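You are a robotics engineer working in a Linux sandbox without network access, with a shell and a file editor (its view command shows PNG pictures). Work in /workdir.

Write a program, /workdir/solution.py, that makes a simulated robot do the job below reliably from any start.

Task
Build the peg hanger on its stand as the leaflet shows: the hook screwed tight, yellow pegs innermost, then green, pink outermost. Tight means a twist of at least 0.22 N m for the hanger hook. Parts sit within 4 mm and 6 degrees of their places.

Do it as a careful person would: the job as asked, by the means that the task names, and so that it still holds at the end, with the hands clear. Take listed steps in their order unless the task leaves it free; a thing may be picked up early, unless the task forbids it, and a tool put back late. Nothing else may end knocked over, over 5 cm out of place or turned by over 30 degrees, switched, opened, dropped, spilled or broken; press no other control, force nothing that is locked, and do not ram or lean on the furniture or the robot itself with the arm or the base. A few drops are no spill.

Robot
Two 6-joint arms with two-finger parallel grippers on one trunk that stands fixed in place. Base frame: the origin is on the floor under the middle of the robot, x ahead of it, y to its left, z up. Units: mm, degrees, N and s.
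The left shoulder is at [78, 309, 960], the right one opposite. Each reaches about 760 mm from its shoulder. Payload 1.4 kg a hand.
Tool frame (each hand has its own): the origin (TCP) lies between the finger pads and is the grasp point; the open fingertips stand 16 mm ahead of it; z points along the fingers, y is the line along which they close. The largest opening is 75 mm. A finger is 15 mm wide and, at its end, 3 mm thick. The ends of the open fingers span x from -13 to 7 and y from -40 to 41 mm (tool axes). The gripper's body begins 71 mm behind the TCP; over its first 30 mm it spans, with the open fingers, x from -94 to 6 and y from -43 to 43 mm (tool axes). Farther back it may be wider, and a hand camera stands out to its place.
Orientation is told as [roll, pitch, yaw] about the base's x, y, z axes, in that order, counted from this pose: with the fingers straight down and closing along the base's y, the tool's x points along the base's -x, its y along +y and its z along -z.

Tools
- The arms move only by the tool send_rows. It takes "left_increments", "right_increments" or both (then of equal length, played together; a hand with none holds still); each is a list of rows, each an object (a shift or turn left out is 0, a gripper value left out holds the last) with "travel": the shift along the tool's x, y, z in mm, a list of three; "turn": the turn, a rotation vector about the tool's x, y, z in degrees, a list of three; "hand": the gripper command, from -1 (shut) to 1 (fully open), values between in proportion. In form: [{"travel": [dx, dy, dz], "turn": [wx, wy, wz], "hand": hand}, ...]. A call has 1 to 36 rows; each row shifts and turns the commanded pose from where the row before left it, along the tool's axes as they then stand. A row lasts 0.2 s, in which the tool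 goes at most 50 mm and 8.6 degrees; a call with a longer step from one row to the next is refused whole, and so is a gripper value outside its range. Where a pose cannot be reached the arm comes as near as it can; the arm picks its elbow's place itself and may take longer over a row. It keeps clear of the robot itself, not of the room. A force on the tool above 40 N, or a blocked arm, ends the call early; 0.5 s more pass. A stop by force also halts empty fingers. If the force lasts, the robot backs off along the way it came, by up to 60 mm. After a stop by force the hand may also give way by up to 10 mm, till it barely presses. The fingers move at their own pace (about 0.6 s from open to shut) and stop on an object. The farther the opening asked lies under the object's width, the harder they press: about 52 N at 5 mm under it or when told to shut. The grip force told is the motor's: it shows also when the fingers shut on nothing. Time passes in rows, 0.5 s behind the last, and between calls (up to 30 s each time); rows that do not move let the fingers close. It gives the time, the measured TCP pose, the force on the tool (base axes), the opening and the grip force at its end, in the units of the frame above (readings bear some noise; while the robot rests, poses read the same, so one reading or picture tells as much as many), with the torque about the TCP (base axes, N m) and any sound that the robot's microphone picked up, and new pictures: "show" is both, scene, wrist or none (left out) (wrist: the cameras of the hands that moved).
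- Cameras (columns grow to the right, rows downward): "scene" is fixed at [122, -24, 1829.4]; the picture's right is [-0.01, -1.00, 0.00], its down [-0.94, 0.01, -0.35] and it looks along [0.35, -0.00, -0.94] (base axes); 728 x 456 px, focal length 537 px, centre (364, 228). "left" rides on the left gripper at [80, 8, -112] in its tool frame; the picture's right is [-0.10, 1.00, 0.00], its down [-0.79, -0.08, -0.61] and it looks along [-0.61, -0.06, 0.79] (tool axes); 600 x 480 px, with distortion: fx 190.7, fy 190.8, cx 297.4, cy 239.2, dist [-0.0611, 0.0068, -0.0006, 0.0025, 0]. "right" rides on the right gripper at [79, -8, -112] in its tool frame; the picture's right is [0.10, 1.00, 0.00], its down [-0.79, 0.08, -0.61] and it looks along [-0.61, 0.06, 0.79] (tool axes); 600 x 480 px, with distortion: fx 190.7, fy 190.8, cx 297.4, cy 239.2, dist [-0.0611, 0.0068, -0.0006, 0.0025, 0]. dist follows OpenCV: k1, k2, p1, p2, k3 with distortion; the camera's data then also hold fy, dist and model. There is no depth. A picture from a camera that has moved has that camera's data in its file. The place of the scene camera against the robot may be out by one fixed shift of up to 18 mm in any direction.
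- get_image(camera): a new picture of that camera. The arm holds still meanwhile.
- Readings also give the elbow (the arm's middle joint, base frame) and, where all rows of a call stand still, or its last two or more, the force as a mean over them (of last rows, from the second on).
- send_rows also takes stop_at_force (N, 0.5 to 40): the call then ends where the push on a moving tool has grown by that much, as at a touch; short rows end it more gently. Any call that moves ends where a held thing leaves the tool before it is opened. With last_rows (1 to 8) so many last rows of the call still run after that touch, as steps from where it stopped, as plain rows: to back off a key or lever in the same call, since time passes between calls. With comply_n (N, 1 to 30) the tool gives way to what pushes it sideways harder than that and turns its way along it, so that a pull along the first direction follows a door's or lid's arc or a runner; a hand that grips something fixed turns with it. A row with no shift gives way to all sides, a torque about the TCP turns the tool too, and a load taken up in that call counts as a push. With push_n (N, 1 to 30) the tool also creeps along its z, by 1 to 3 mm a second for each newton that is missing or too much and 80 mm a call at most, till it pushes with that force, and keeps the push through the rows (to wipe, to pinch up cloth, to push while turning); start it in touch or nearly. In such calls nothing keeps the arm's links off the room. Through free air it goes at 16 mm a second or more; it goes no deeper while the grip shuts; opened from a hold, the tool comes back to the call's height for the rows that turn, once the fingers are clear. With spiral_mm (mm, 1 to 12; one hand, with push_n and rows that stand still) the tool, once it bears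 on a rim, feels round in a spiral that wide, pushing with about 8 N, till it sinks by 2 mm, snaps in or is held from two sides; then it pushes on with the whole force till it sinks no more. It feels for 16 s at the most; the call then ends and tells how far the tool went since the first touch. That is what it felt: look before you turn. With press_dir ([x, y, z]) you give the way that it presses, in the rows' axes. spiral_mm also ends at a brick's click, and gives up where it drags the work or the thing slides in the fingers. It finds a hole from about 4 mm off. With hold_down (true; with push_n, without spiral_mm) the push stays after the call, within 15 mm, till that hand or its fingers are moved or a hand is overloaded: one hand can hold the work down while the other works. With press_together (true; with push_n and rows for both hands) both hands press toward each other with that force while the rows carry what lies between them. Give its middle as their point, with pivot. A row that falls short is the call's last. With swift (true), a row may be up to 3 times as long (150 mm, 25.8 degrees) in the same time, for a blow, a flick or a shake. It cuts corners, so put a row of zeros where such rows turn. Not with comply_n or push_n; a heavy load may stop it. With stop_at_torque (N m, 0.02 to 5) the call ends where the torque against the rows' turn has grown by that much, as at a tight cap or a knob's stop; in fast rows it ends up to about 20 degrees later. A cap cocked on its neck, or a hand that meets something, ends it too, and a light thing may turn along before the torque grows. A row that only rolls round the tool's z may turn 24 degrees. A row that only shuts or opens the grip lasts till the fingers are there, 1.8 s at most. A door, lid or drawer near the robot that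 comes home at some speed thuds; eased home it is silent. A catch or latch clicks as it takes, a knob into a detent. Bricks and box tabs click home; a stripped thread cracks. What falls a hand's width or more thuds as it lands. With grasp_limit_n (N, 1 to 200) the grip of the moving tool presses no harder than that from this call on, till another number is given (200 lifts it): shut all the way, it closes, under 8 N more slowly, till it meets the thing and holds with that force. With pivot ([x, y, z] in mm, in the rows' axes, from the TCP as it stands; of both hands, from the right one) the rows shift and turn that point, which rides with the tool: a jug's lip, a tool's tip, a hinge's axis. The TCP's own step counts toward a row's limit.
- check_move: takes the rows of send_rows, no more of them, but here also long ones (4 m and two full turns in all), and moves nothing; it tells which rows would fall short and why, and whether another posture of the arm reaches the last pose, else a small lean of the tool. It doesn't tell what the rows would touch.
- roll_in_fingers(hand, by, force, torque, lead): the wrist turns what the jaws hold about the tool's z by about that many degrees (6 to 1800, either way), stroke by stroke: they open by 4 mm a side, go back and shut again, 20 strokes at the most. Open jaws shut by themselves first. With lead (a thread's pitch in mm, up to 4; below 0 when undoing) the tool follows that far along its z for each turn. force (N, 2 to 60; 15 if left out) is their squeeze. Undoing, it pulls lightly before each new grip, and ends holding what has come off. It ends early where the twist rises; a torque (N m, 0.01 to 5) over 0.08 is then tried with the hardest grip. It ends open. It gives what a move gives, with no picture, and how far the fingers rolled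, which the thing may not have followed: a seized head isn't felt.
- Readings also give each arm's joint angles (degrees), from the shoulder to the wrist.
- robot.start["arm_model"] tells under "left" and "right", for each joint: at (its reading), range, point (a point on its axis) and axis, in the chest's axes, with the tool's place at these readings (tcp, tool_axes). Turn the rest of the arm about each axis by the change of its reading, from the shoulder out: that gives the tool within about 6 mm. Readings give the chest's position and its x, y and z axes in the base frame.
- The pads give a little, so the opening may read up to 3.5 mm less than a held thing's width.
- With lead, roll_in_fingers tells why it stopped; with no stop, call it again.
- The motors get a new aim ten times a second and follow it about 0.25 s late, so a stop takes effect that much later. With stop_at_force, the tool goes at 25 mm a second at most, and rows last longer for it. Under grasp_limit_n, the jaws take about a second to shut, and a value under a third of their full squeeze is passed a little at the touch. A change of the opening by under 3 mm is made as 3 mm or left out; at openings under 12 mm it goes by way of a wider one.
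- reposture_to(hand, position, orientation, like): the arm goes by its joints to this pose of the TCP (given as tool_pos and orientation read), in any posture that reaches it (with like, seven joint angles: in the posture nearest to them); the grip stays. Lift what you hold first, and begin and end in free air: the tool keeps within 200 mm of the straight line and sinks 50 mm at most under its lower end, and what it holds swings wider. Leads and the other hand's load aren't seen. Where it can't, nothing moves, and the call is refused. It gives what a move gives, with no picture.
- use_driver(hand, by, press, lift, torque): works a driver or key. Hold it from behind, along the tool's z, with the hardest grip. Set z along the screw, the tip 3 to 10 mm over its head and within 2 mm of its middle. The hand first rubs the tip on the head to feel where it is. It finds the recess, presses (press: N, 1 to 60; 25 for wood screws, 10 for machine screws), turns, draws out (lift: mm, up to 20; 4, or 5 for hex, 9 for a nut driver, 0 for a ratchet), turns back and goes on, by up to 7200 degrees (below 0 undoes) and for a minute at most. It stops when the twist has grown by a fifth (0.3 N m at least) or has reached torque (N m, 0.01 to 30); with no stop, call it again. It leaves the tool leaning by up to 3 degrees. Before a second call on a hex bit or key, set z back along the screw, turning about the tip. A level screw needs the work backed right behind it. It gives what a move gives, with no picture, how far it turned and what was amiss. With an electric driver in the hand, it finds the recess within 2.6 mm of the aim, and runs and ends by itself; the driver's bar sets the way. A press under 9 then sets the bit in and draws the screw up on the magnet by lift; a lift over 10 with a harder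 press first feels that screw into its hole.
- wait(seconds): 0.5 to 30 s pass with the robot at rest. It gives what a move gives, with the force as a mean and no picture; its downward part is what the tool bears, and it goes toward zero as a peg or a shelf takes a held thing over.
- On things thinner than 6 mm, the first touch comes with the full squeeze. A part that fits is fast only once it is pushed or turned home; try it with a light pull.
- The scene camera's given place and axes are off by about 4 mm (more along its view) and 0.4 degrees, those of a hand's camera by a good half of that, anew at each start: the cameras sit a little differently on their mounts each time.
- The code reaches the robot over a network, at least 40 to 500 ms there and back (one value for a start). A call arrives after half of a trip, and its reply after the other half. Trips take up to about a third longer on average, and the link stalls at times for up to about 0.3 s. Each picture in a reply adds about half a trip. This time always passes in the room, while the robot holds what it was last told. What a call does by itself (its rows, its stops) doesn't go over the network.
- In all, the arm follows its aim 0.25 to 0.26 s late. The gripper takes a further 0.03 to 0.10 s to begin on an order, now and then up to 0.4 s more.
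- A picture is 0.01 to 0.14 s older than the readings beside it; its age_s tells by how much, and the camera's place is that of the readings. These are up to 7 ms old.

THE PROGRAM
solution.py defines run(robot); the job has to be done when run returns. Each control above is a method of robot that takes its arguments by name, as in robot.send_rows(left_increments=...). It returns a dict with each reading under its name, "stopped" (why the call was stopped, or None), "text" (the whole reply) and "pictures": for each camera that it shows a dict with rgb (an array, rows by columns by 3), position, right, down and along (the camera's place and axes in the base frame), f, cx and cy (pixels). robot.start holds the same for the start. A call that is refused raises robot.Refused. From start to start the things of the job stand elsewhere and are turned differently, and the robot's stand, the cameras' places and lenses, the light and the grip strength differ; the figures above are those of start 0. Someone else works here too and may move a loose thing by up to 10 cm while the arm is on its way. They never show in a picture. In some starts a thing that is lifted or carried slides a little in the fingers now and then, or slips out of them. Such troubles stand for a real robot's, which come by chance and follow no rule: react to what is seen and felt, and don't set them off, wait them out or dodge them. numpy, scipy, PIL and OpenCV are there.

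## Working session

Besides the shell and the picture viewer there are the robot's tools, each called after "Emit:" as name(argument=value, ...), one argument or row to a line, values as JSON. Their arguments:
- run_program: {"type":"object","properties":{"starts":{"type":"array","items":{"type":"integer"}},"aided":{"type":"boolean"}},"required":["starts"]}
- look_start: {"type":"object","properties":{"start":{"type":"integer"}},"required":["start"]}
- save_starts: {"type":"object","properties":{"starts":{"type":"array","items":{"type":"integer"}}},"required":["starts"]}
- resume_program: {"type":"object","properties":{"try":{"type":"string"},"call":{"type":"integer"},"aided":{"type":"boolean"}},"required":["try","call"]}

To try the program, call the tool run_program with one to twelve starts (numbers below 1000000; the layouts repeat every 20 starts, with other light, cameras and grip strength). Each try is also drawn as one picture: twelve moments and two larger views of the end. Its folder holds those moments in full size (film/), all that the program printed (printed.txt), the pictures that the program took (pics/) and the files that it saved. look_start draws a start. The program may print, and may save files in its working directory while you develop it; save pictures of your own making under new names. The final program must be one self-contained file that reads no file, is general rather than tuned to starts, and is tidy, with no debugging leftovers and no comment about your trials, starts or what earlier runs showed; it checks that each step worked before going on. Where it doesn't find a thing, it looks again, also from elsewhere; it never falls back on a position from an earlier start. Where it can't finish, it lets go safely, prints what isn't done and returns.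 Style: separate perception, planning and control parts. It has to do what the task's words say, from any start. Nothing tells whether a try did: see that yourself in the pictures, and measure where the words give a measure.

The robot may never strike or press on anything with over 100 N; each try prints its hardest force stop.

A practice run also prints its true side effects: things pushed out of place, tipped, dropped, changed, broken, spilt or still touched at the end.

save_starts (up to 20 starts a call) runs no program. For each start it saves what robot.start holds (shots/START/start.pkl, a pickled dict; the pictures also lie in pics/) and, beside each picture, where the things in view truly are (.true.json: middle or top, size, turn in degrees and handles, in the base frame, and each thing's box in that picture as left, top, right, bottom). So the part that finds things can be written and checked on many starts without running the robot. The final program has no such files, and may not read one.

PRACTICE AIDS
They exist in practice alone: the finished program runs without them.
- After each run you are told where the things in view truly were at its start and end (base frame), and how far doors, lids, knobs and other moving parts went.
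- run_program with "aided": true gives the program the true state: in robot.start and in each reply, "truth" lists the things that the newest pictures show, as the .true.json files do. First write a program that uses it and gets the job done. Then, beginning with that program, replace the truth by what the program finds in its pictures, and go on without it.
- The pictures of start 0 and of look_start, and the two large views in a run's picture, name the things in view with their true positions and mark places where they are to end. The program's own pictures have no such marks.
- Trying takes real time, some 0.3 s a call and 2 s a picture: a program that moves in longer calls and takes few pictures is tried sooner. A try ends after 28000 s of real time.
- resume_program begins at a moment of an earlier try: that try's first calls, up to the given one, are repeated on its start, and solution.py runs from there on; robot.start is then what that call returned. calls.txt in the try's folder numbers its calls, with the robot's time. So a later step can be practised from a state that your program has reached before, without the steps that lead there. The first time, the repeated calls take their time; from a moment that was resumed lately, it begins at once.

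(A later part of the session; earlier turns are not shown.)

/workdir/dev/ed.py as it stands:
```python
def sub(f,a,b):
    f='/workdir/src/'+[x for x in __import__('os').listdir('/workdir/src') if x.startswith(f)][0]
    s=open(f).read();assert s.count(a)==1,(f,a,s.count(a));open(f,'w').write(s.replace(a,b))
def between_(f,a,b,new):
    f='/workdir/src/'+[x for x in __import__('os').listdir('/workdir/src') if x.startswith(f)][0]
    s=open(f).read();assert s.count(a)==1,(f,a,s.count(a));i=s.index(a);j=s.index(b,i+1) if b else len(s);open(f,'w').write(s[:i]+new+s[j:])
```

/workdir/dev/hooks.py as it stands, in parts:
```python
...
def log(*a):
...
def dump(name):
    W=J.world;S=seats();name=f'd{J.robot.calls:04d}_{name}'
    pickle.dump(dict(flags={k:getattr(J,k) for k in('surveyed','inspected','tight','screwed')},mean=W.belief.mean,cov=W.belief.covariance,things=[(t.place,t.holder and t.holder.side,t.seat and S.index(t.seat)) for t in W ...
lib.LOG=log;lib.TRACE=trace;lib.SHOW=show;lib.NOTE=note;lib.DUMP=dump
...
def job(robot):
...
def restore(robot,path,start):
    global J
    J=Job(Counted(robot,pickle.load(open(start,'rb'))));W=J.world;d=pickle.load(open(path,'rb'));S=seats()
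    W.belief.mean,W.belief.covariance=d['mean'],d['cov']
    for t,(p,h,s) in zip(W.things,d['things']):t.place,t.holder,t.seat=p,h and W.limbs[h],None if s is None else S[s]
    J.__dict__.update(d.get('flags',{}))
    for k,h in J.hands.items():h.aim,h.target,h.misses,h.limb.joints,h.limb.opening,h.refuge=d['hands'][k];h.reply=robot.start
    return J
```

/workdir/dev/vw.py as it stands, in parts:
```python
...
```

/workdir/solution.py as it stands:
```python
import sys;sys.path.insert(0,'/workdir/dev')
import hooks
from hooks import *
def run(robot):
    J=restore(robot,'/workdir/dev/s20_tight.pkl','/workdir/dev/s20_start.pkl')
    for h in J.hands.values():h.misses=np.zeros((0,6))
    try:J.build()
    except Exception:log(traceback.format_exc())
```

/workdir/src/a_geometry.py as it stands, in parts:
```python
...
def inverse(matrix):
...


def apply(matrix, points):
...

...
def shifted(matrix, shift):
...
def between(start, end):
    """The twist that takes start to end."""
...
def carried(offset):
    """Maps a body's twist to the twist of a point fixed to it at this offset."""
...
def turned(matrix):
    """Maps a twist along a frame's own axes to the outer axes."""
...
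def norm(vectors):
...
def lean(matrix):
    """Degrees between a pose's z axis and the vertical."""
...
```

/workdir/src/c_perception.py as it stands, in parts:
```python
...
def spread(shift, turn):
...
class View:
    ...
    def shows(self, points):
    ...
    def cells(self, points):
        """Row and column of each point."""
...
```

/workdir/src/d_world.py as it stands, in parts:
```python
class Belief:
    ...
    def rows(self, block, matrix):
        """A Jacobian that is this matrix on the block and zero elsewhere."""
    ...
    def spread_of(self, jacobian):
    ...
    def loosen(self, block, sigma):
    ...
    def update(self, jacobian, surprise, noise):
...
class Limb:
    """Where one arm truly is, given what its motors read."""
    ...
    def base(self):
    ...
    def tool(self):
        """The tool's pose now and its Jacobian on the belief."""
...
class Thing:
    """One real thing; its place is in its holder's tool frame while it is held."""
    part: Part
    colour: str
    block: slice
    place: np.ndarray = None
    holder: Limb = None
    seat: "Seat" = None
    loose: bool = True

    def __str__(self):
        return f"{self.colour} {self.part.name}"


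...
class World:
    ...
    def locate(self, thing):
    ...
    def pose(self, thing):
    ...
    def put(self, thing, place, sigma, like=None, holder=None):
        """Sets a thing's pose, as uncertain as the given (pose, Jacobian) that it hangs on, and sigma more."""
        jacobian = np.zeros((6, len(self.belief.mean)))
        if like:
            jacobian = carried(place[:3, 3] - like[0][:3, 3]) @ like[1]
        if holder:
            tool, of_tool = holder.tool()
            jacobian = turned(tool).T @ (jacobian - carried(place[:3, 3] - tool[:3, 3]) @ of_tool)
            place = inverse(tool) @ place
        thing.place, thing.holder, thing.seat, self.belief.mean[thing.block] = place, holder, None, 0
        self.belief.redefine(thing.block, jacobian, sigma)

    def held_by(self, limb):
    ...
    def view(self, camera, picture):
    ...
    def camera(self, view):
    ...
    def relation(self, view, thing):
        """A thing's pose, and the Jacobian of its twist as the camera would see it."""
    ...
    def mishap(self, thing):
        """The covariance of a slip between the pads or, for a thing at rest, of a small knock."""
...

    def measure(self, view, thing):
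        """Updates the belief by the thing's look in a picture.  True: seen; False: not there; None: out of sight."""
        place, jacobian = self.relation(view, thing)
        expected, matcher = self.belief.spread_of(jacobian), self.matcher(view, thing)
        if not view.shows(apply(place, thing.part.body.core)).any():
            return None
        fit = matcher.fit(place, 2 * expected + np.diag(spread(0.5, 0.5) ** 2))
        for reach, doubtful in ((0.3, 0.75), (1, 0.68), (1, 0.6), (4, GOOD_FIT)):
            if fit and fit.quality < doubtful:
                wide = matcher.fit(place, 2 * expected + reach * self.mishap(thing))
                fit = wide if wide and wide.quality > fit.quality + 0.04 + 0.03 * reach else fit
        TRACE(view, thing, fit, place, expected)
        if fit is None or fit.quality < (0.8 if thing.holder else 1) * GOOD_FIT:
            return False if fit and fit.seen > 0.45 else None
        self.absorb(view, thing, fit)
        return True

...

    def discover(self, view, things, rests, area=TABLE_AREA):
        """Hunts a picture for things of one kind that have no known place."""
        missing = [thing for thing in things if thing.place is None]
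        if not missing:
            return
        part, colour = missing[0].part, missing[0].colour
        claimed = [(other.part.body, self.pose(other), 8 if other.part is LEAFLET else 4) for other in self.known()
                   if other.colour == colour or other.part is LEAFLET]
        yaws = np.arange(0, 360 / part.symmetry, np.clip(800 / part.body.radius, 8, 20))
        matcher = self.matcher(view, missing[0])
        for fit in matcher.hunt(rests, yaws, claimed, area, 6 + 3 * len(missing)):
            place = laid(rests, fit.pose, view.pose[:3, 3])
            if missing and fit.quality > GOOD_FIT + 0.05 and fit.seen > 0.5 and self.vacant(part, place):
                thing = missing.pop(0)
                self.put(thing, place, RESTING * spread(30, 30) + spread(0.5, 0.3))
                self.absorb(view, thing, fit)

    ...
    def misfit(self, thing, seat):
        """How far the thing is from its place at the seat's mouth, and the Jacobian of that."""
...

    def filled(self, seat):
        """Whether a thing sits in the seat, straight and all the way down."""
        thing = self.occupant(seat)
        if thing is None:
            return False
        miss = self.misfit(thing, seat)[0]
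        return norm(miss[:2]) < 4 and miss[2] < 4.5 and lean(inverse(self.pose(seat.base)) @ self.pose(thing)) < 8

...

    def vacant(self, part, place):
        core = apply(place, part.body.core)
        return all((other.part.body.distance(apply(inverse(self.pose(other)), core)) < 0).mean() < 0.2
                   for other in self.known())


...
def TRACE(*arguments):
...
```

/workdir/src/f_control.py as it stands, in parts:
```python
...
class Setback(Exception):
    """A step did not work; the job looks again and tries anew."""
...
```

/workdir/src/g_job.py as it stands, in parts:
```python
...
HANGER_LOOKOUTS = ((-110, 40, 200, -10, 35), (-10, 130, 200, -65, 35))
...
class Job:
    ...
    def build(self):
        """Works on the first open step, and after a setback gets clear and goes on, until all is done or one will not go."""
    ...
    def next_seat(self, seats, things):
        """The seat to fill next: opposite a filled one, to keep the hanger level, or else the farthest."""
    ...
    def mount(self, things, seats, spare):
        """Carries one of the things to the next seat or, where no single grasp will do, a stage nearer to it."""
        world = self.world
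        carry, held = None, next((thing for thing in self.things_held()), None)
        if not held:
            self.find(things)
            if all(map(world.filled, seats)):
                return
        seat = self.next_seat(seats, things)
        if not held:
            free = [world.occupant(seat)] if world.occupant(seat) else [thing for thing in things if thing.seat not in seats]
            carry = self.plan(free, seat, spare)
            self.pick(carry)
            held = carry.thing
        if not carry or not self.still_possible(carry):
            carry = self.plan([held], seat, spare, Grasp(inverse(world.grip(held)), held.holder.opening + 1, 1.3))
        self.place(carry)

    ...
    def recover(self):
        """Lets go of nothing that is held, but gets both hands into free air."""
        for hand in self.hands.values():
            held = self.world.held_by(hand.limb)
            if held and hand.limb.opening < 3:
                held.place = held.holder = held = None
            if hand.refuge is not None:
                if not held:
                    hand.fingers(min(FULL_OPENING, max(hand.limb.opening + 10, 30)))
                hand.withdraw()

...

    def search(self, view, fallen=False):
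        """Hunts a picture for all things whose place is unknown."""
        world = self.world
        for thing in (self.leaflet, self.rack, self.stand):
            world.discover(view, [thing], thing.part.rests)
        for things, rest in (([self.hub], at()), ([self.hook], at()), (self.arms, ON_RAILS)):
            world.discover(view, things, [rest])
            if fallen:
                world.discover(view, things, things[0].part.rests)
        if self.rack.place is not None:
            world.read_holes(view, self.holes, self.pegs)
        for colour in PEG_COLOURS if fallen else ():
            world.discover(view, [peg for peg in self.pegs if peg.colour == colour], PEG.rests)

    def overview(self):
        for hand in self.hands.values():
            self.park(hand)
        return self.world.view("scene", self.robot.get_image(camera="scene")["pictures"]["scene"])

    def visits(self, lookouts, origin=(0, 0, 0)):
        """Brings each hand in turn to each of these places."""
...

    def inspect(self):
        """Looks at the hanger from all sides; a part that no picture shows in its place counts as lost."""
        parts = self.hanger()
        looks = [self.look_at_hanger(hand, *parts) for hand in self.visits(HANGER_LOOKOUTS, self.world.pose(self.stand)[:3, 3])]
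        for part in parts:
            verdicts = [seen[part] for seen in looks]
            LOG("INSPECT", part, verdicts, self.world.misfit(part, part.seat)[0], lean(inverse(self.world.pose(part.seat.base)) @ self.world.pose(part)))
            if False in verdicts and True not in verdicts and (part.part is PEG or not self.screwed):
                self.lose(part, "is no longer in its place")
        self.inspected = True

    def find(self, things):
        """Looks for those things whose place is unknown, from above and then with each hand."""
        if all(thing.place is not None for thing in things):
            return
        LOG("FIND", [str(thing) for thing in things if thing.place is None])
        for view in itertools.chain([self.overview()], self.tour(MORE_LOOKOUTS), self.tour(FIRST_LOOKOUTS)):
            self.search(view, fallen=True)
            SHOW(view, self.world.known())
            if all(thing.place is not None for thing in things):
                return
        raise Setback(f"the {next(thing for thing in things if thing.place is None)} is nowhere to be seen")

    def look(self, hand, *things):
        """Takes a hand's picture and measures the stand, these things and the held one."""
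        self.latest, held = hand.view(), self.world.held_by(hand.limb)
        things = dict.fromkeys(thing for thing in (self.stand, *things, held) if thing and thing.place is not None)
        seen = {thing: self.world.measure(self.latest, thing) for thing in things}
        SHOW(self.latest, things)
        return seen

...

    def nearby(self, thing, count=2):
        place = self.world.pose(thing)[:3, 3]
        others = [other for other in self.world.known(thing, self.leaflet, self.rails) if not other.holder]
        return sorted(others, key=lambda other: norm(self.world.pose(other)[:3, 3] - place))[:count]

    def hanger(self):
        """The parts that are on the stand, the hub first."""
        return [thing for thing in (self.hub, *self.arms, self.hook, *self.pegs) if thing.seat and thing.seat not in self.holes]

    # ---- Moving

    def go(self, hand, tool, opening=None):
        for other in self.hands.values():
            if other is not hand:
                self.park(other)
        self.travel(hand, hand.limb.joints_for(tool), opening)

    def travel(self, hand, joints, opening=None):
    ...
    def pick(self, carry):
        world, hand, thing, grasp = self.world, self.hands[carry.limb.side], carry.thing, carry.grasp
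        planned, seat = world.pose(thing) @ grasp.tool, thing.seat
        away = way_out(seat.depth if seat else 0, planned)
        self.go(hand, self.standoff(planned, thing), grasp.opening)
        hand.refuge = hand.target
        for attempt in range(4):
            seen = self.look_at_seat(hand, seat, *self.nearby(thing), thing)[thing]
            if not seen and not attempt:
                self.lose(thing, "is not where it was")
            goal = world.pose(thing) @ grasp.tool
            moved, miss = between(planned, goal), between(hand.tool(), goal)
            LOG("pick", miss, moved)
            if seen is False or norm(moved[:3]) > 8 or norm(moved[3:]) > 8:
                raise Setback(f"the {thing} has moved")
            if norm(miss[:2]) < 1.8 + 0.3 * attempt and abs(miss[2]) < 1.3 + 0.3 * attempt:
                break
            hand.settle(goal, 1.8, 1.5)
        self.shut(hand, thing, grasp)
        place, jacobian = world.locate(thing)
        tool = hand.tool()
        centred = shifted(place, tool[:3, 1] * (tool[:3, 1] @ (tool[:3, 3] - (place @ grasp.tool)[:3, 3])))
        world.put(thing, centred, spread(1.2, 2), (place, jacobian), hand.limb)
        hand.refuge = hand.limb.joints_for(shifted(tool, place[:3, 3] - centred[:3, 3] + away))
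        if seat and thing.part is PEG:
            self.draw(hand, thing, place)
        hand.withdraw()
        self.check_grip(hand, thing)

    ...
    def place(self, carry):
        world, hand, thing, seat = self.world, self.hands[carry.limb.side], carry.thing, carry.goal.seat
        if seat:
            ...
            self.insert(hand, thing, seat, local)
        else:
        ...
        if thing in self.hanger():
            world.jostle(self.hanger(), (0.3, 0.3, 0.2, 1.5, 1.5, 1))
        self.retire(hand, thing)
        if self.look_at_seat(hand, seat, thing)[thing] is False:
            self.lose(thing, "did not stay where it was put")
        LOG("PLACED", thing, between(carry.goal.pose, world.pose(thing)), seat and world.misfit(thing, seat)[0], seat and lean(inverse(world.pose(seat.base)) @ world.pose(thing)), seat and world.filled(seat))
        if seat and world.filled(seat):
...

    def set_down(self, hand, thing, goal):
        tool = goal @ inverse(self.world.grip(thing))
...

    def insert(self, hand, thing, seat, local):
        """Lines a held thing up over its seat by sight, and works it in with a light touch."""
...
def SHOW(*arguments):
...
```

```bash
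cd /workdir; grep -v -e '   see' -e miss runs/024_start20/log.txt | cut -c1-200 | head -120
```

```text
[0] DUMP d0000_hang_the_yellow_pegs_1 call 0 real 5 cpu 1
[0] PLAN yellow peg left -2.79 22.20 [ 456.71 -230.89  843.08] [585.5   46.   874.51] True [ 0.52 -0.63 -0.57]
[1132] pick [ 15.9  -15.72 -28.5   -1.06  -0.61   0.15] [-0.04  0.04  0.06 -0.09 -0.02 -0.17]
[1140] pick [ 1.9   0.43  0.66 -0.34  0.01  0.15] [-0.01  0.04  0.03 -0.08  0.06 -0.47]
[1143] shut 21.90 22.20
[1145] draw 0 [ 1.52 -1.82  3.49]
[1153] draw 0 [0.06 0.47 2.11] [0.0, -0.1, 0.7]
[1157] grip [-0.91 -0.05 -0.75  0.36  0.22 -0.27]
[1168] hover [ 2.46 -0.89 85.23] [ 0.52  0.58 -2.53]
[1172] hover [-1.41 -0.97 85.74] [ 0.16  0.63 -0.51]
[1176] sink 0 [-1.24  1.65 69.62] [ 0.5   0.52 -0.52] [ 0.04 -0.24 -0.1   0.04  0.05 -0.1 ]
[1179] sink 0 [ 0.07 -0.17 35.15] [ 0.24 -0.01 -1.85] [-0.75  0.6  -0.33  0.01  0.17  1.29]
[1184] sink 0 [ 0.02 -1.26  0.99] [ 0.27  0.19 -2.  ] [-1.18  0.91 -0.44 -0.14 -0.02  1.51]
[1191] PLACED yellow peg [-8.07  4.16  1.23  2.07 -0.94  6.1 ] [-0.03 -1.42 -0.3 ] 1.23 True
[1191] DUMP d0026_hang_the_yellow_pegs_2 call 26 real 49 cpu 5
[1191] PLAN yellow peg right -1.60 22.20 [ 455.86 -369.19  843.3 ] [485.07 -50.33 876.8 ] True [ 0.41  0.11 -0.9 ]
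[1206] pick [  4.92  -2.68 -38.73  -0.41   0.32  -0.84] [-0.47  0.15  0.   -0.07  0.17 -0.55]
[1210] pick [-0.64 -0.14  0.84 -0.23  0.17 -0.52] [-0.55  0.23 -0.   -0.16  0.43 -1.01]
[1213] shut 22.40 22.20
[1216] draw 0 [ 1.06 -0.68  4.47]
[1223] draw 0 [ 1.23 -0.72  3.37] [-2.1, -0.8, -0.8]
[1227] grip [-1.29 -0.   -0.23 -0.   -0.57  1.35]
[1238] hover [-3.11 -0.39 84.3 ] [-0.39  0.88  0.04]
[1241] hover [-1.26 -0.13 86.13] [-0.2   0.73  0.01]
[1245] sink 0 [-2.29 -0.79 69.89] [-0.27  0.53  0.13] [0.12 0.11 0.09 0.05 0.21 0.02]
[1249] sink 0 [ 0.2  -0.64 33.52] [-0.11  0.19  0.64] [-0.5   0.64  0.05  0.16  0.22 -0.58]
[1253] sink 0 [ 0.51 -0.45  0.15] [0.01 0.02 0.39] [-0.25  0.29  0.    0.15  0.27 -0.22]
[1260] PLACED yellow peg [-0.87  0.56 -0.66  0.79  0.59  0.41] [-0.05  0.56  0.23] 0.38 True
[1260] DUMP d0053_hang_the_yellow_pegs_3 call 53 real 97 cpu 9
[1260] PLAN yellow peg right -2.14 22.20 [ 554.87 -369.63  842.74] [581.4  -48.41 876.08] True [ 0.55  0.35 -0.76]
[1267] pick [  7.64   8.23 -34.38  -0.35  -0.45  -0.31] [-0.07 -0.09 -0.01 -0.28  0.1   0.04]
[1277] pick [-2.35 -0.58  1.41 -0.15  0.22 -0.56] [-0.1  -0.15  0.02 -0.41  0.4  -0.18]
[1281] pick [ 0.07 -1.54  1.58 -0.04 -0.26  0.39] [-0.1  -0.36  0.04 -0.29  0.65  0.47]
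[1283] shut 21.90 22.20
[1286] draw 0 [ 1.23 -0.14  1.63]
[1293] draw 0 [0.76 0.06 0.4 ] [-0.2, 0.7, -0.4]
[1297] grip [-0.68  0.33 -1.08 -1.1   1.84 -0.5 ]
[1308] hover [ 0.45 -1.59 85.97] [ 0.01  0.54 -0.03]
[1311] sink 0 [-1.55  0.19 68.04] [-0.03  0.89  1.42] [-1.04 -0.94 -0.04 -0.11 -0.03 -1.21]
[1316] sink 0 [-1.05 -0.9  29.12] [-0.03  0.41  0.25] [-0.12 -0.28 -0.2  -0.21  0.1  -0.23]
[1319] sink 0 [-0.03  0.17 -0.04] [0.05 0.05 0.25] [ 0.04 -0.65 -0.7  -0.08  0.35 -0.37]
[1327] PLACED yellow peg [-0.91  0.89  0.05 -0.96 -0.26 -0.22] [-0.13  0.85  0.07] 0.33 True
[1327] DUMP d0080_hang_the_yellow_pegs_4 call 80 real 145 cpu 13
[1327] PLAN yellow peg right -1.81 22.20 [ 504.97 -370.11  843.  ] [481.6   46.8  876.12] True [ 0.64  0.02 -0.77]
[1333] pick [  8.87   9.1  -36.31  -0.12  -0.39   0.77] [ 0.01 -0.08  0.02 -0.02  0.03  0.79]
[1338] pick [ 0.62 -0.4   0.81  0.05 -0.47 -0.61] [-0.11 -0.13  0.06  0.13  0.02  0.26]
[1340] shut 21.90 22.20
[1344] draw 0 [ 2.36 -1.6   3.16]
[1351] draw 0 [-0.11 -0.17  1.21] [1.4, -0.1, -0.6]
[1355] grip [-1.47 -0.22 -0.41 -1.34  1.03 -0.66]
[1367] hover [-0.43 -1.14 84.69] [-0.03  0.47  0.5 ]
[1371] sink 0 [-1.58 -3.05 65.  ] [-0.42  0.84  0.87] [ 0.31  0.26 -0.   -0.15  0.04 -0.33]
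[1375] sink 0 [-1.1  -0.65 27.79] [0.05 0.18 0.18] [ 0.02 -0.08  0.09 -0.1  -0.01 -0.07]
[1379] sink 0 [-0.2  -0.81  0.34] [-0.17  0.21  0.49] [ 0.12  0.11  0.12 -0.02 -0.11 -0.31]
[1387] PLACED yellow peg [-1.14  0.15  0.16 -0.73 -0.52  0.25] [-0.89  0.22  0.32] 0.33 True
[1387] DUMP d0103_hang_the_green_pegs_1 call 103 real 190 cpu 17
[1387] PLAN green peg left -3.53 22.20 [ 505.57 -231.88  843.06] [603.11  81.1  875.69] True [ 0.71 -0.62 -0.33]
[1412] pick [ 19.94 -13.03 -30.88  -0.01  -0.25   0.07] [-0.13 -0.17  0.08  0.16 -0.06 -0.12]
[1420] pick [ 0.17 -0.39  0.37 -0.3  -0.07  0.35] [-0.17 -0.16  0.08  0.17 -0.06 -0.13]
[1422] shut 22.50 22.20
[1425] draw 0 [ 1.82 -0.81  4.76]
[1432] draw 0 [ 1.42 -0.09  2.65] [0.3, -0.2, -0.1]
[1436] grip [-0.86 -0.3  -0.51  0.13 -0.19  0.09]
[1447] hover [-1.33  2.26 84.86] [ 0.57  0.71 -0.2 ]
[1451] hover [-0.9   1.54 85.08] [ 0.47  0.44 -0.34]
[1454] sink 0 [ 1.68 -0.17 69.69] [ 0.25  0.04 -1.26] [-1.3   1.04  0.09  0.04  0.02  0.88]
[1458] sink 0 [ 1.86 -0.67 34.35] [ 0.58  0.16 -1.12] [-1.6   0.68 -0.04 -0.26 -0.09  0.84]
[1462] sink 0 [ 3.74 -0.8   1.18] [ 0.04 -0.46 -1.98] [-2.33  0.75 -0.38  0.07  0.39  1.45]
[1470] PLACED green peg [ 3.69 -4.03 -0.31  2.22  2.62 -1.28] [ 4.59 -3.26 -0.04] 3.88 False
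[1470] DUMP d0132_hang_the_yellow_pegs_5 call 132 real 239 cpu 23
[1470] SETBACK no way to bring the yellow peg to its place
[1470] DUMP d0132_hang_the_yellow_pegs_6 call 132 real 242 cpu 26
[1470] SETBACK no way to bring the yellow peg to its place
[1470] DUMP d0132_hang_the_yellow_pegs_7 call 132 real 245 cpu 29
[1470] SETBACK no way to bring the yellow peg to its place
[1470] DUMP d0132_hang_the_yellow_pegs_8 call 132 real 248 cpu 31
[1470] SETBACK no way to bring the yellow peg to its place
[1470] DUMP d0132_hang_the_yellow_pegs_9 call 132 real 250 cpu 34
[1470] SETBACK no way to bring the yellow peg to its place
[1470] DUMP d0132_hang_the_yellow_pegs_10 call 132 real 253 cpu 36
[1470] SETBACK no way to bring the yellow peg to its place
[1470] DUMP d0132_hang_the_yellow_pegs_11 call 132 real 255 cpu 39
[1470] SETBACK no way to bring the yellow peg to its place
[1470] DUMP d0132_hang_the_yellow_pegs_12 call 132 real 258 cpu 42
[1470] SETBACK no way to bring the yellow peg to its place
[1470] DUMP d0132_hang_the_yellow_pegs_13 call 132 real 260 cpu 44
[1470] SETBACK no way to bring the yellow peg to its place
[1470] DUMP d0132_hang_the_yellow_pegs_14 call 132 real 263 cpu 47
[1470] SETBACK no way to bring the yellow peg to its place
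[1470] DUMP d0132_hang_the_yellow_pegs_15 call 132 real 266 cpu 49
[1470] SETBACK no way to bring the yellow peg to its place
[1470] DUMP d0132_hang_the_yellow_pegs_16 call 132 real 268 cpu 52
[1470] SETBACK no way to bring the yellow peg to its place
[1470] DUMP d0132_hang_the_yellow_pegs_17 call 132 real 271 cpu 55
[1470] SETBACK no way to bring the yellow peg to its place
[1470] DUMP d0132_hang_the_yellow_pegs_18 call 132 real 274 cpu 58
[1470] SETBACK no way to bring the yellow peg to its place
[1470] DUMP d0132_hang_the_yellow_pegs_19 call 132 real 277 cpu 60
[1470] SETBACK no way to bring the yellow peg to its place
[1470] DUMP d0132_hang_the_yellow_pegs_20 call 132 real 279 cpu 63
[1470] SETBACK no way to bring the yellow peg to its place
[1470] DUMP d0132_hang_the_yellow_pegs_21 call 132 real 282 cpu 66
[1470] SETBACK no way to bring the yellow peg to its place
[1470] DUMP d0132_hang_the_yellow_pegs_22 call 132 real 285 cpu 68
[1470] SETBACK no way to bring the yellow peg to its place
[1470] DUMP d0132_hang_the_yellow_pegs_23 call 132 real 287 cpu 71
[1470] SETBACK no way to bring the yellow peg to its place
[1470] DUMP d0132_hang_the_yellow_pegs_24 call 132 real 290 cpu 73
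[1470] SETBACK no way to bring the yellow peg to its place
[1470] DUMP d0132_hang_the_yellow_pegs_25 call 132 real 293 cpu 76
[1470] SETBACK no way to bring the yellow peg to its place
[1470] DUMP d0132_hang_the_yellow_pegs_26 call 132 real 295 cpu 79
[1470] SETBACK no way to bring the yellow peg to its place
[1470] DUMP d0132_hang_the_yellow_pegs_27 call 132 real 298 cpu 81
[1470] SETBACK no way to bring the yellow peg to its place
[1470] DUMP d0132_hang_the_yellow_pegs_28 call 132 real 301 cpu 84
[1470] SETBACK no way to bring the yellow peg to its place
[1470] DUMP d0132_hang_the_yellow_pegs_29 call 132 real 303 cpu 86
[1470] SETBACK no way to bring the yellow peg to its place
[1470] DUMP d0132_hang_the_yellow_pegs_30 call 132 real 306 cpu 89
```

```bash
cd /workdir; grep '   see' runs/024_start20/log.txt | cut -c1-220 | tail -24; n=$(ls runs/024_start20/v*.pkl | wc -l); python dev/vw.py 3 2 150,130,450,480 runs/024_start20 $((n-2)) $((n-1)) $n
```

```text
   see #26 | stand 0.90/0.2 0.9 X13 | arm 0.96/0.9 2.3 X7 | arm 0.71/0.6 1.0 X6 | arm 0.91/0.7 1.1 X2 | arm - | peg 0.71/0.9 1.0 X1
   see #27 | stand 0.86/0.2 1.1 X6 | arm 0.91/0.8 1.8 X6 | arm 0.68/0.5 0.3 X6 | arm 0.88/0.7 0.9 X1 | arm - | peg 0.64/0.9 0.2 X0
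   see #28 | stand 0.76/0.3 1.5 X2 | arm 0.83/0.8 2.0 X3 | arm 0.62/0.5 0.6 X2 | arm 0.87/0.5 0.6 X4 | arm 0.82/0.3 1.4 X6 | peg 0.67/0.8 0.3 X2
   see #29 | stand 0.80/0.5 1.4 X3 | arm 0.81/0.8 0.9 X1 | arm 0.53/0.4 0.6 X1 | arm 0.71/0.5 0.6 X2 | arm 0.81/0.3 0.6 X6 | peg 0.72/0.7 0.8 X3
   see #30 | stand 0.84/0.4 0.6 X1 | arm 0.86/0.8 0.5 X3 | arm 0.63/0.5 0.5 X1 | arm 0.86/0.7 1.0 X3 | arm 0.68/0.3 1.3 X7 | peg 0.62/0.8 1.1 X1
   see #31 | stand - | rack 0.75/0.9 0.9 X1 | peg 0.89/0.2 0.6 X1 | peg 0.79/0.3 0.2 X1 | peg 0.71/0.3 0.8 X2
   see #32 | stand - | rack 0.68/0.8 1.0 X1 | peg - | peg 0.69/0.2 0.4 X1 | peg 0.62/0.3 3.7 X10
   see #33 | stand 0.80/0.6 0.8 X0 | peg 0.69/0.9 2.6 X4
   see #34 | stand 0.90/0.7 1.8 X6 | arm 0.67/0.7 1.0 X4 | arm 0.74/0.6 1.4 X4 | arm 0.94/0.9 1.4 X4 | arm 0.93/0.7 0.8 X5 | peg 0.74/0.9 0.7 X2
   see #35 | stand 0.87/0.7 1.4 X3 | arm 0.65/0.6 1.1 X2 | arm 0.75/0.6 1.3 X2 | arm 0.95/0.9 1.0 X5 | arm 0.94/0.7 0.3 X2 | peg 0.71/0.9 0.4 X0
   see #36 | stand 0.90/0.7 1.5 X3 | arm 0.67/0.6 0.8 X1 | arm 0.80/0.6 0.7 X3 | arm 0.95/0.8 1.4 X4 | arm 0.92/0.8 0.1 X3 | peg 0.61/0.8 0.3 X5
   see #37 | stand 0.86/0.7 1.2 X3 | arm 0.72/0.6 1.0 X1 | arm 0.82/0.2 0.2 X2 | arm 0.94/0.9 1.4 X4 | arm 0.94/0.7 0.5 X2 | peg 0.67/0.7 0.2 X3
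   see #38 | stand 0.85/0.7 1.3 X2 | arm 0.58/0.6 0.2 X0 | arm - | arm 0.88/0.8 1.1 X2 | arm 0.92/0.7 0.5 X2 | peg 0.74/0.7 0.2 X1
   see #39 | stand 0.85/0.6 0.8 X1 | arm 0.69/0.6 0.9 X0 | arm 0.80/0.4 0.3 X2 | arm 0.94/0.8 0.6 X1 | arm 0.91/0.8 0.5 X0 | peg 0.62/0.8 1.3 X1
   see #40 | rack 0.74/0.7 0.9 X0 | peg 0.73/0.4 0.5 X1 | peg - | peg 0.75/0.2 0.8 X2
   see #41 | rack 0.83/0.9 0.8 X1 | peg - | peg - | peg -
   see #42 | peg 0.80/0.9 1.4 X1
   see #43 | stand - | arm 0.80/0.6 1.5 X1 | arm 0.87/0.8 0.3 X0 | arm - | arm - | peg 0.82/0.9 1.4 X1
   see #44 | stand - | arm 0.79/0.6 0.5 X0 | arm 0.77/0.8 0.6 X1 | arm - | arm 0.73/0.3 0.9 X2 | peg 0.80/0.9 0.9 X1
   see #45 | stand - | arm 0.76/0.6 0.1 X0 | arm 0.76/0.8 0.2 X0 | arm - | arm 0.68/0.3 0.4 X1 | peg 0.82/0.9 0.6 X1
   see #46 | stand - | arm 0.66/0.6 0.8 X1 | arm 0.77/0.7 0.4 X0 | arm - | arm 0.65/0.3 1.1 X2 | peg 0.75/0.9 0.5 X1
   see #47 | stand 0.75/0.3 2.6 X5 | arm 0.89/0.3 1.6 X39 | arm 0.68/0.7 1.3 X3 | arm 0.87/0.2 4.9 X21 | arm - | peg 0.76/0.8 0.4 X1
   see #48 | stand 0.75/0.5 0.4 X1 | arm 0.70/0.6 8.1 X64 | arm 0.74/0.8 1.5 X6 | arm 0.79/0.4 4.9 X20 | arm 0.62/0.5 2.2 X10 | peg 0.78/0.8 0.2 X0
   see #49 | stand 0.78/0.4 0.6 X1 | arm 0.92/0.4 16.4 X21 | arm 0.73/0.8 8.5 X27 | arm 0.70/0.5 2.4 X8 | arm 0.82/0.4 5.5 X71 | peg 0.72/0.9 8.0 X32
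```

View /workdir/v/a.png

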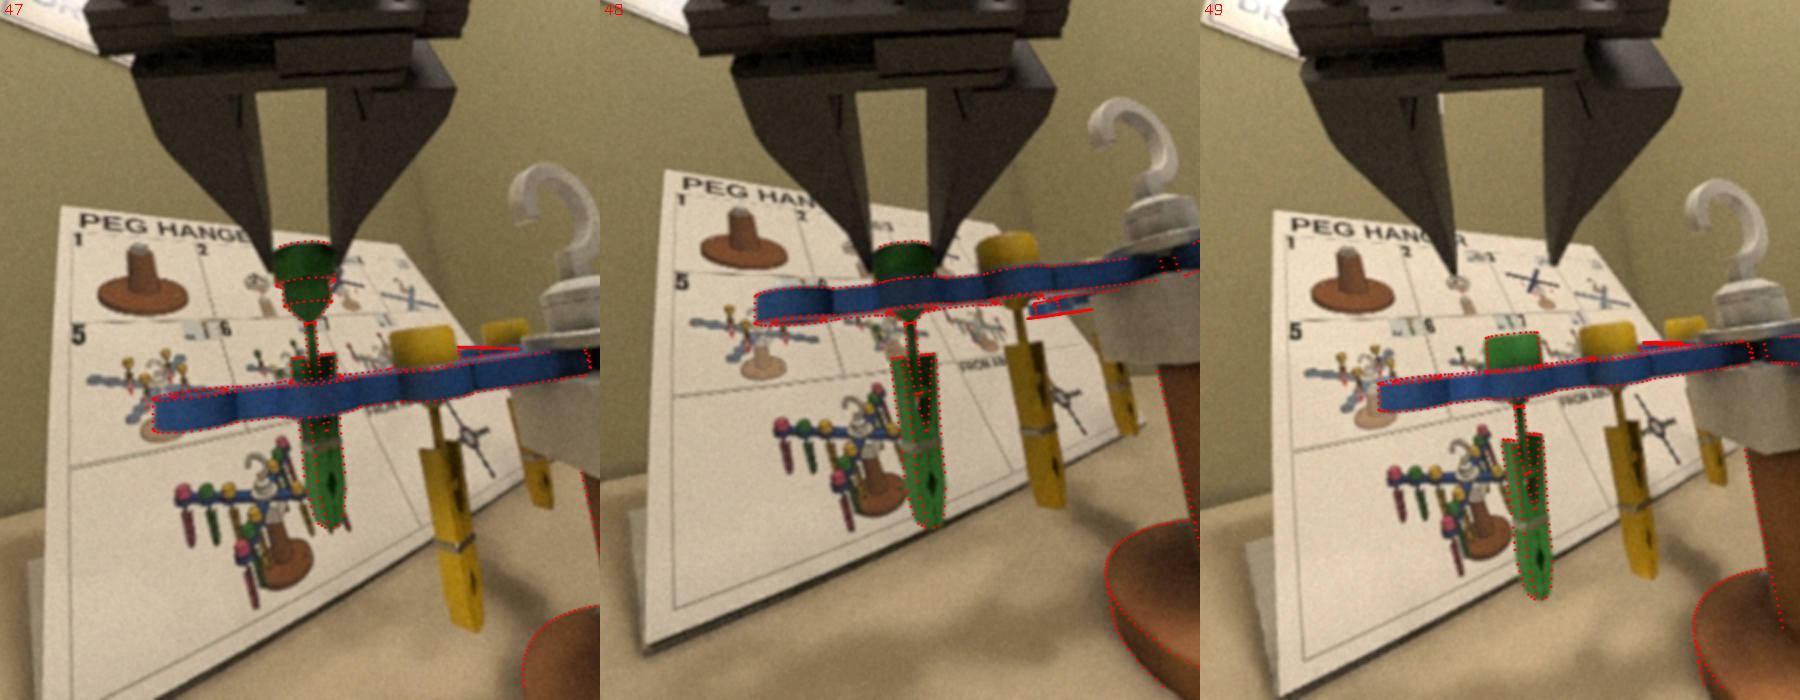

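```bash
cd /workdir/dev; python - <<'E'
from ed import *
sub('d_','''    seat: "Seat" = None
    loose: bool = True
''','''    seat: "Seat" = None
    home: bool = False
    loose: bool = True
''')
sub('d_','''"""One real thing; its place is in its holder's tool frame while it is held."""''','''"""One real thing; its place is in its holder's tool frame while it is held.  Home: seen to be right in its seat."""''')
between_('d_','    def measure(self, view, thing):','    def discover(','''    def measure(self, view, thing, sought=True):
        """Updates the belief by the thing's look in a picture.  True: seen; False: not there; None: out of sight.

        A thing that is not sought, only seen in passing, counts only if it is about where it was expected.
        """
        place, jacobian = self.relation(view, thing)
        expected, matcher = self.belief.spread_of(jacobian), self.matcher(view, thing)
        if not view.shows(apply(place, thing.part.body.core)).any():
            return None
        fit = matcher.fit(place, 2 * expected + np.diag(spread(0.5, 0.5) ** 2))
        for reach, doubtful in ((0.3, 0.75), (1, 0.68), (1, 0.6), (4, GOOD_FIT)):
            if sought and fit and fit.quality < doubtful:
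                wide = matcher.fit(place, 2 * expected + reach * self.mishap(thing))
                fit = wide if wide and wide.quality > fit.quality + 0.04 + 0.03 * reach else fit
        TRACE(view, thing, fit, place, expected)
        if fit is None or fit.quality < (0.8 if thing.holder else 1) * GOOD_FIT:
            return False if fit and fit.seen > 0.45 else None
        return self.absorb(view, thing, fit, sought)

    def absorb(self, view, thing, fit, sought=True):
        """Takes in a fit; one far off what was expected means that the thing, or else the hand, has shifted."""
        place, jacobian = self.relation(view, thing)
        moved = between(place, fit.pose)
        surprise = moved + fit.pull
        if surprise @ np.linalg.solve(self.belief.spread_of(jacobian) + fit.covariance, surprise) > (25 if sought else 18):
            if not sought:
                return None
            if thing.holder:
                axes = turned(thing.holder.tool()[0])
                self.belief.covariance[thing.block, thing.block] += axes.T @ self.mishap(thing) @ axes
            elif thing.loose:
                self.jostle(thing, spread(norm(moved[:3]) + 0.5, norm(moved[3:]) + 0.5))
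                if thing.seat and thing.seat.base.seat:
                    self.jostle(thing.seat.base, spread(0.3, 2))
            elif view.camera in self.limbs:
                self.belief.loosen(self.limbs[view.camera].play, 3 * Limb.PLAY)
        self.belief.update(jacobian, surprise, fit.covariance)
        return True

''')
between_('d_','    def filled(self, seat):','    def vacant(','''    def judge(self, thing):
        """Notes whether a thing sits in its seat, straight and all the way down; if so, each of the two tells of the other."""
        miss, jacobian = self.misfit(thing, thing.seat)
        tilt = lean(inverse(self.pose(thing.seat.base)) @ self.pose(thing))
        thing.home = norm(miss[:2]) < 4 and miss[2] < 4.5 and tilt < 8
        LOG("JUDGE", thing, miss, tilt, thing.home)
        if thing.home:
            self.belief.update(jacobian, -miss, np.diag([0.6, 0.6, 1.2]) ** 2)

    def occupant(self, seat):
        return next((thing for thing in self.things if thing.seat is seat), None)

    def filled(self, seat):
        return any(thing.seat is seat and thing.home for thing in self.things)

    def stack(self, thing):
        """A thing and all that sits on it."""
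        return [thing] + [rider for other in self.things if other.seat and other.seat.base is thing for rider in self.stack(other)]

    def forget(self, thing):
        for rider in self.stack(thing):
            rider.place = rider.seat = rider.holder = None

    def expect(self, view, things, seat):
        """Looks whether one of these things whose place is unknown is in this seat."""
        thing = next((thing for thing in things if thing.place is None), None)
        if thing is None or seat.base.place is None or self.occupant(seat):
            return
        for local in seat.poses[::3]:
            self.put(thing, self.pose(seat.base) @ local, (1.2, 1.2, 0.4, 1, 1, 6), self.locate(seat.base))
            seen = self.measure(view, thing)
            if seen:
                thing.seat = seat
                return self.judge(thing)
            self.forget(thing)
            if seen is None:
                return

    def read_holes(self, view, seats, pegs):
        """Looks which colour of peg is in each of these seats."""
        for seat in (seat for seat in seats if seat.base.place is not None):
            view.pose = self.camera(view)[0]
            head = view.cells(apply(self.pose(seat.base) @ seat.poses[0], PEG.body.core * (1, 1, 0)))
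            colour = max(PEG_COLOURS, key=lambda name: view.colours[name][head].mean())
            if view.colours[colour][head].mean() > 0.4:
                self.expect(view, [peg for peg in pegs if peg.colour == colour], seat)

    def jostle(self, thing, sigma, pivot=np.zeros(3)):
        """Notes that a thing may have shifted, with all that sits on it, about this point of it."""
        pivot = apply(self.pose(thing), pivot)
        slopes = sum(self.belief.rows(rider.block, carried(self.pose(rider)[:3, 3] - pivot).T) for rider in self.stack(thing))
        self.belief.covariance += slopes.T @ np.diag(np.square(sigma)) @ slopes

''')
sub('d_','''        thing.place, thing.holder, thing.seat, self.belief.mean[thing.block] = place, holder, None, 0
''','''        thing.place, thing.holder, thing.seat, thing.home, self.belief.mean[thing.block] = place, holder, None, False, 0
''')
# job
between_('g_','    def search(self, view, fallen=False):','    def overview','''    def search(self, view, fallen=False):
        """Hunts a picture for all things whose place is unknown."""
        world = self.world
        for thing in (self.leaflet, self.rack, self.stand):
            world.discover(view, [thing], thing.part.rests)
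        for things, seats, rest in (([self.hub], [self.tenon], at()), (self.arms, self.sockets, ON_RAILS), ([self.hook], [self.stud], at())):
            for seat in seats if self.surveyed else ():
                world.expect(view, things, seat)
            world.discover(view, things, [rest])
            if fallen:
                world.discover(view, things, things[0].part.rests)
        world.read_holes(view, self.holes + (sum(self.rings.values(), []) if self.tight else []), self.pegs)
        for colour in PEG_COLOURS if fallen else ():
            world.discover(view, [peg for peg in self.pegs if peg.colour == colour], PEG.rests)

''')
between_('g_','    def inspect(self):','    def find(','''    def inspect(self):
        """Looks at the hanger from all sides; a part that no picture shows in its place counts as lost."""
        world, parts = self.world, self.hanger()
        looks = [self.look_at_hanger(hand, *parts) for hand in self.visits(HANGER_LOOKOUTS, world.pose(self.stand)[:3, 3])]
        for part in parts:
            verdicts = [seen[part] for seen in looks]
            LOG("INSPECT", part, verdicts)
            if part.part is PEG or not self.screwed:
                if False in verdicts and True not in verdicts:
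                    self.lose(part, "is no longer in its place")
                world.judge(part)
        self.inspected = True

''')
between_('g_','    def look(self, hand, *things):','    def nearby(','''    def look(self, hand, *things, passing=()):
        """Takes a hand's picture and measures the stand, these things and the held one, and some others in passing."""
        self.latest, held = hand.view(), self.world.held_by(hand.limb)
        sought = (self.stand, *things, held)
        things = dict.fromkeys(thing for thing in (*sought, *passing) if thing and thing.place is not None)
        seen = {thing: self.world.measure(self.latest, thing, thing in sought) for thing in things}
        SHOW(self.latest, things)
        return seen

    def look_at_hanger(self, hand, *things):
        """The same for the hanger, which sits loosely on the stand and may have rocked, as may its arms."""
        frame = [thing for thing in self.hanger() if thing.part in (HUB, ARM)]
        for thing in frame:
            if thing is self.hub:
                self.world.jostle(thing, (0.1, 0.1, 0.1, 0.7, 0.7, 1))
            else:
                self.world.jostle(thing, (0.05, 0.05, 0.05, 0.1, 0.1, 0.4), TONGUE * X)
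        return self.look(hand, *things, passing=frame[::-1])

    def look_at_seat(self, hand, seat, thing=None):
        if seat and seat not in self.holes:
            return self.look_at_hanger(hand, seat.base, thing)
        return self.look(hand, seat and seat.base, thing, passing=self.nearby(thing) if thing else ())

    def lose(self, thing, why):
        """Forgets where a thing was, hunts the latest picture for it, and breaks off the step."""
        self.world.forget(thing)
        self.search(self.latest)
        raise Setback(f"the {thing} {why}")

''')
between_('g_','    def hanger(self):','    # ---- Moving','''    def hanger(self):
        """The parts that are on the stand, the hub first."""
        return self.world.stack(self.stand)[1:]

''')
sub('g_','self.look_at_seat(hand, seat, *self.nearby(thing), thing)[thing]','self.look_at_seat(hand, seat, thing)[thing]')
sub('g_','world.jostle(self.hanger(), (0.3, 0.3, 0.2, 1.5, 1.5, 1))','world.jostle(self.hub, (0.3, 0.3, 0.2, 1.5, 1.5, 1))')
between_('g_','        LOG("PLACED"','    def set_down','''        LOG("PLACED", thing, between(carry.goal.pose, world.pose(thing)))
        if seat:
            world.judge(thing)

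''')
sub('g_','''        seat = self.next_seat(seats, things)
        if not held:
''','''        seat = self.next_seat(seats, things)
        if not held and world.occupant(seat) and not self.inspected:
            return self.inspect()
        if not held:
''')
sub('g_','''                held.place = held.holder = held = None
''','''                held = self.world.forget(held)
''')
E
python - <<'E'
s=open('/workdir/dev/hooks.py').read()
s=s.replace("t.seat and S.index(t.seat)) for","t.seat and S.index(t.seat),t.home) for").replace("for t,(p,h,s) in zip(W.things,d['things']):t.place,t.holder,t.seat=p,h and W.limbs[h],None if s is None else S[s]","for t,(p,h,s,*o) in zip(W.things,d['things']):t.place,t.holder,t.seat,t.home=p,h and W.limbs[h],None if s is None else S[s],(o or [True])[0]")
open('/workdir/dev/hooks.py','w').write(s)
E
cd ..; cat > dev/full.py <<'E'
import sys;sys.path.insert(0,'/workdir/dev')
import hooks
from hooks import *
def run(robot):
    J=job(robot)
    try:J.build()
    except Exception:log(traceback.format_exc());print(traceback.format_exc())
    log('END')
E
cp dev/full.py solution.py; grep -n "look_at_hanger\|self.hanger()" src/g_job.py
```

```text
176:                self.look_at_hanger(hand, self.hook)
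181:                self.look_at_hanger(hand, self.hook)
293:        world, parts = self.world, self.hanger()
294:        looks = [self.look_at_hanger(hand, *parts) for hand in self.visits(HANGER_LOOKOUTS, world.pose(self.stand)[:3, 3])]
325:    def look_at_hanger(self, hand, *things):
327:        frame = [thing for thing in self.hanger() if thing.part in (HUB, ARM)]
337:            return self.look_at_hanger(hand, seat.base, thing)
451:        if thing in self.hanger():
```

```bash
cd /workdir/dev; python - <<'E'
from ed import *
sub('g_','''                    self.lose(part, "is no longer in its place")
                world.judge(part)
''','''                    self.lose(part, "is no longer in its place")
                if world.stack(part) == [part]:
                    world.judge(part)
''')
E
```

```text
(no output)
```

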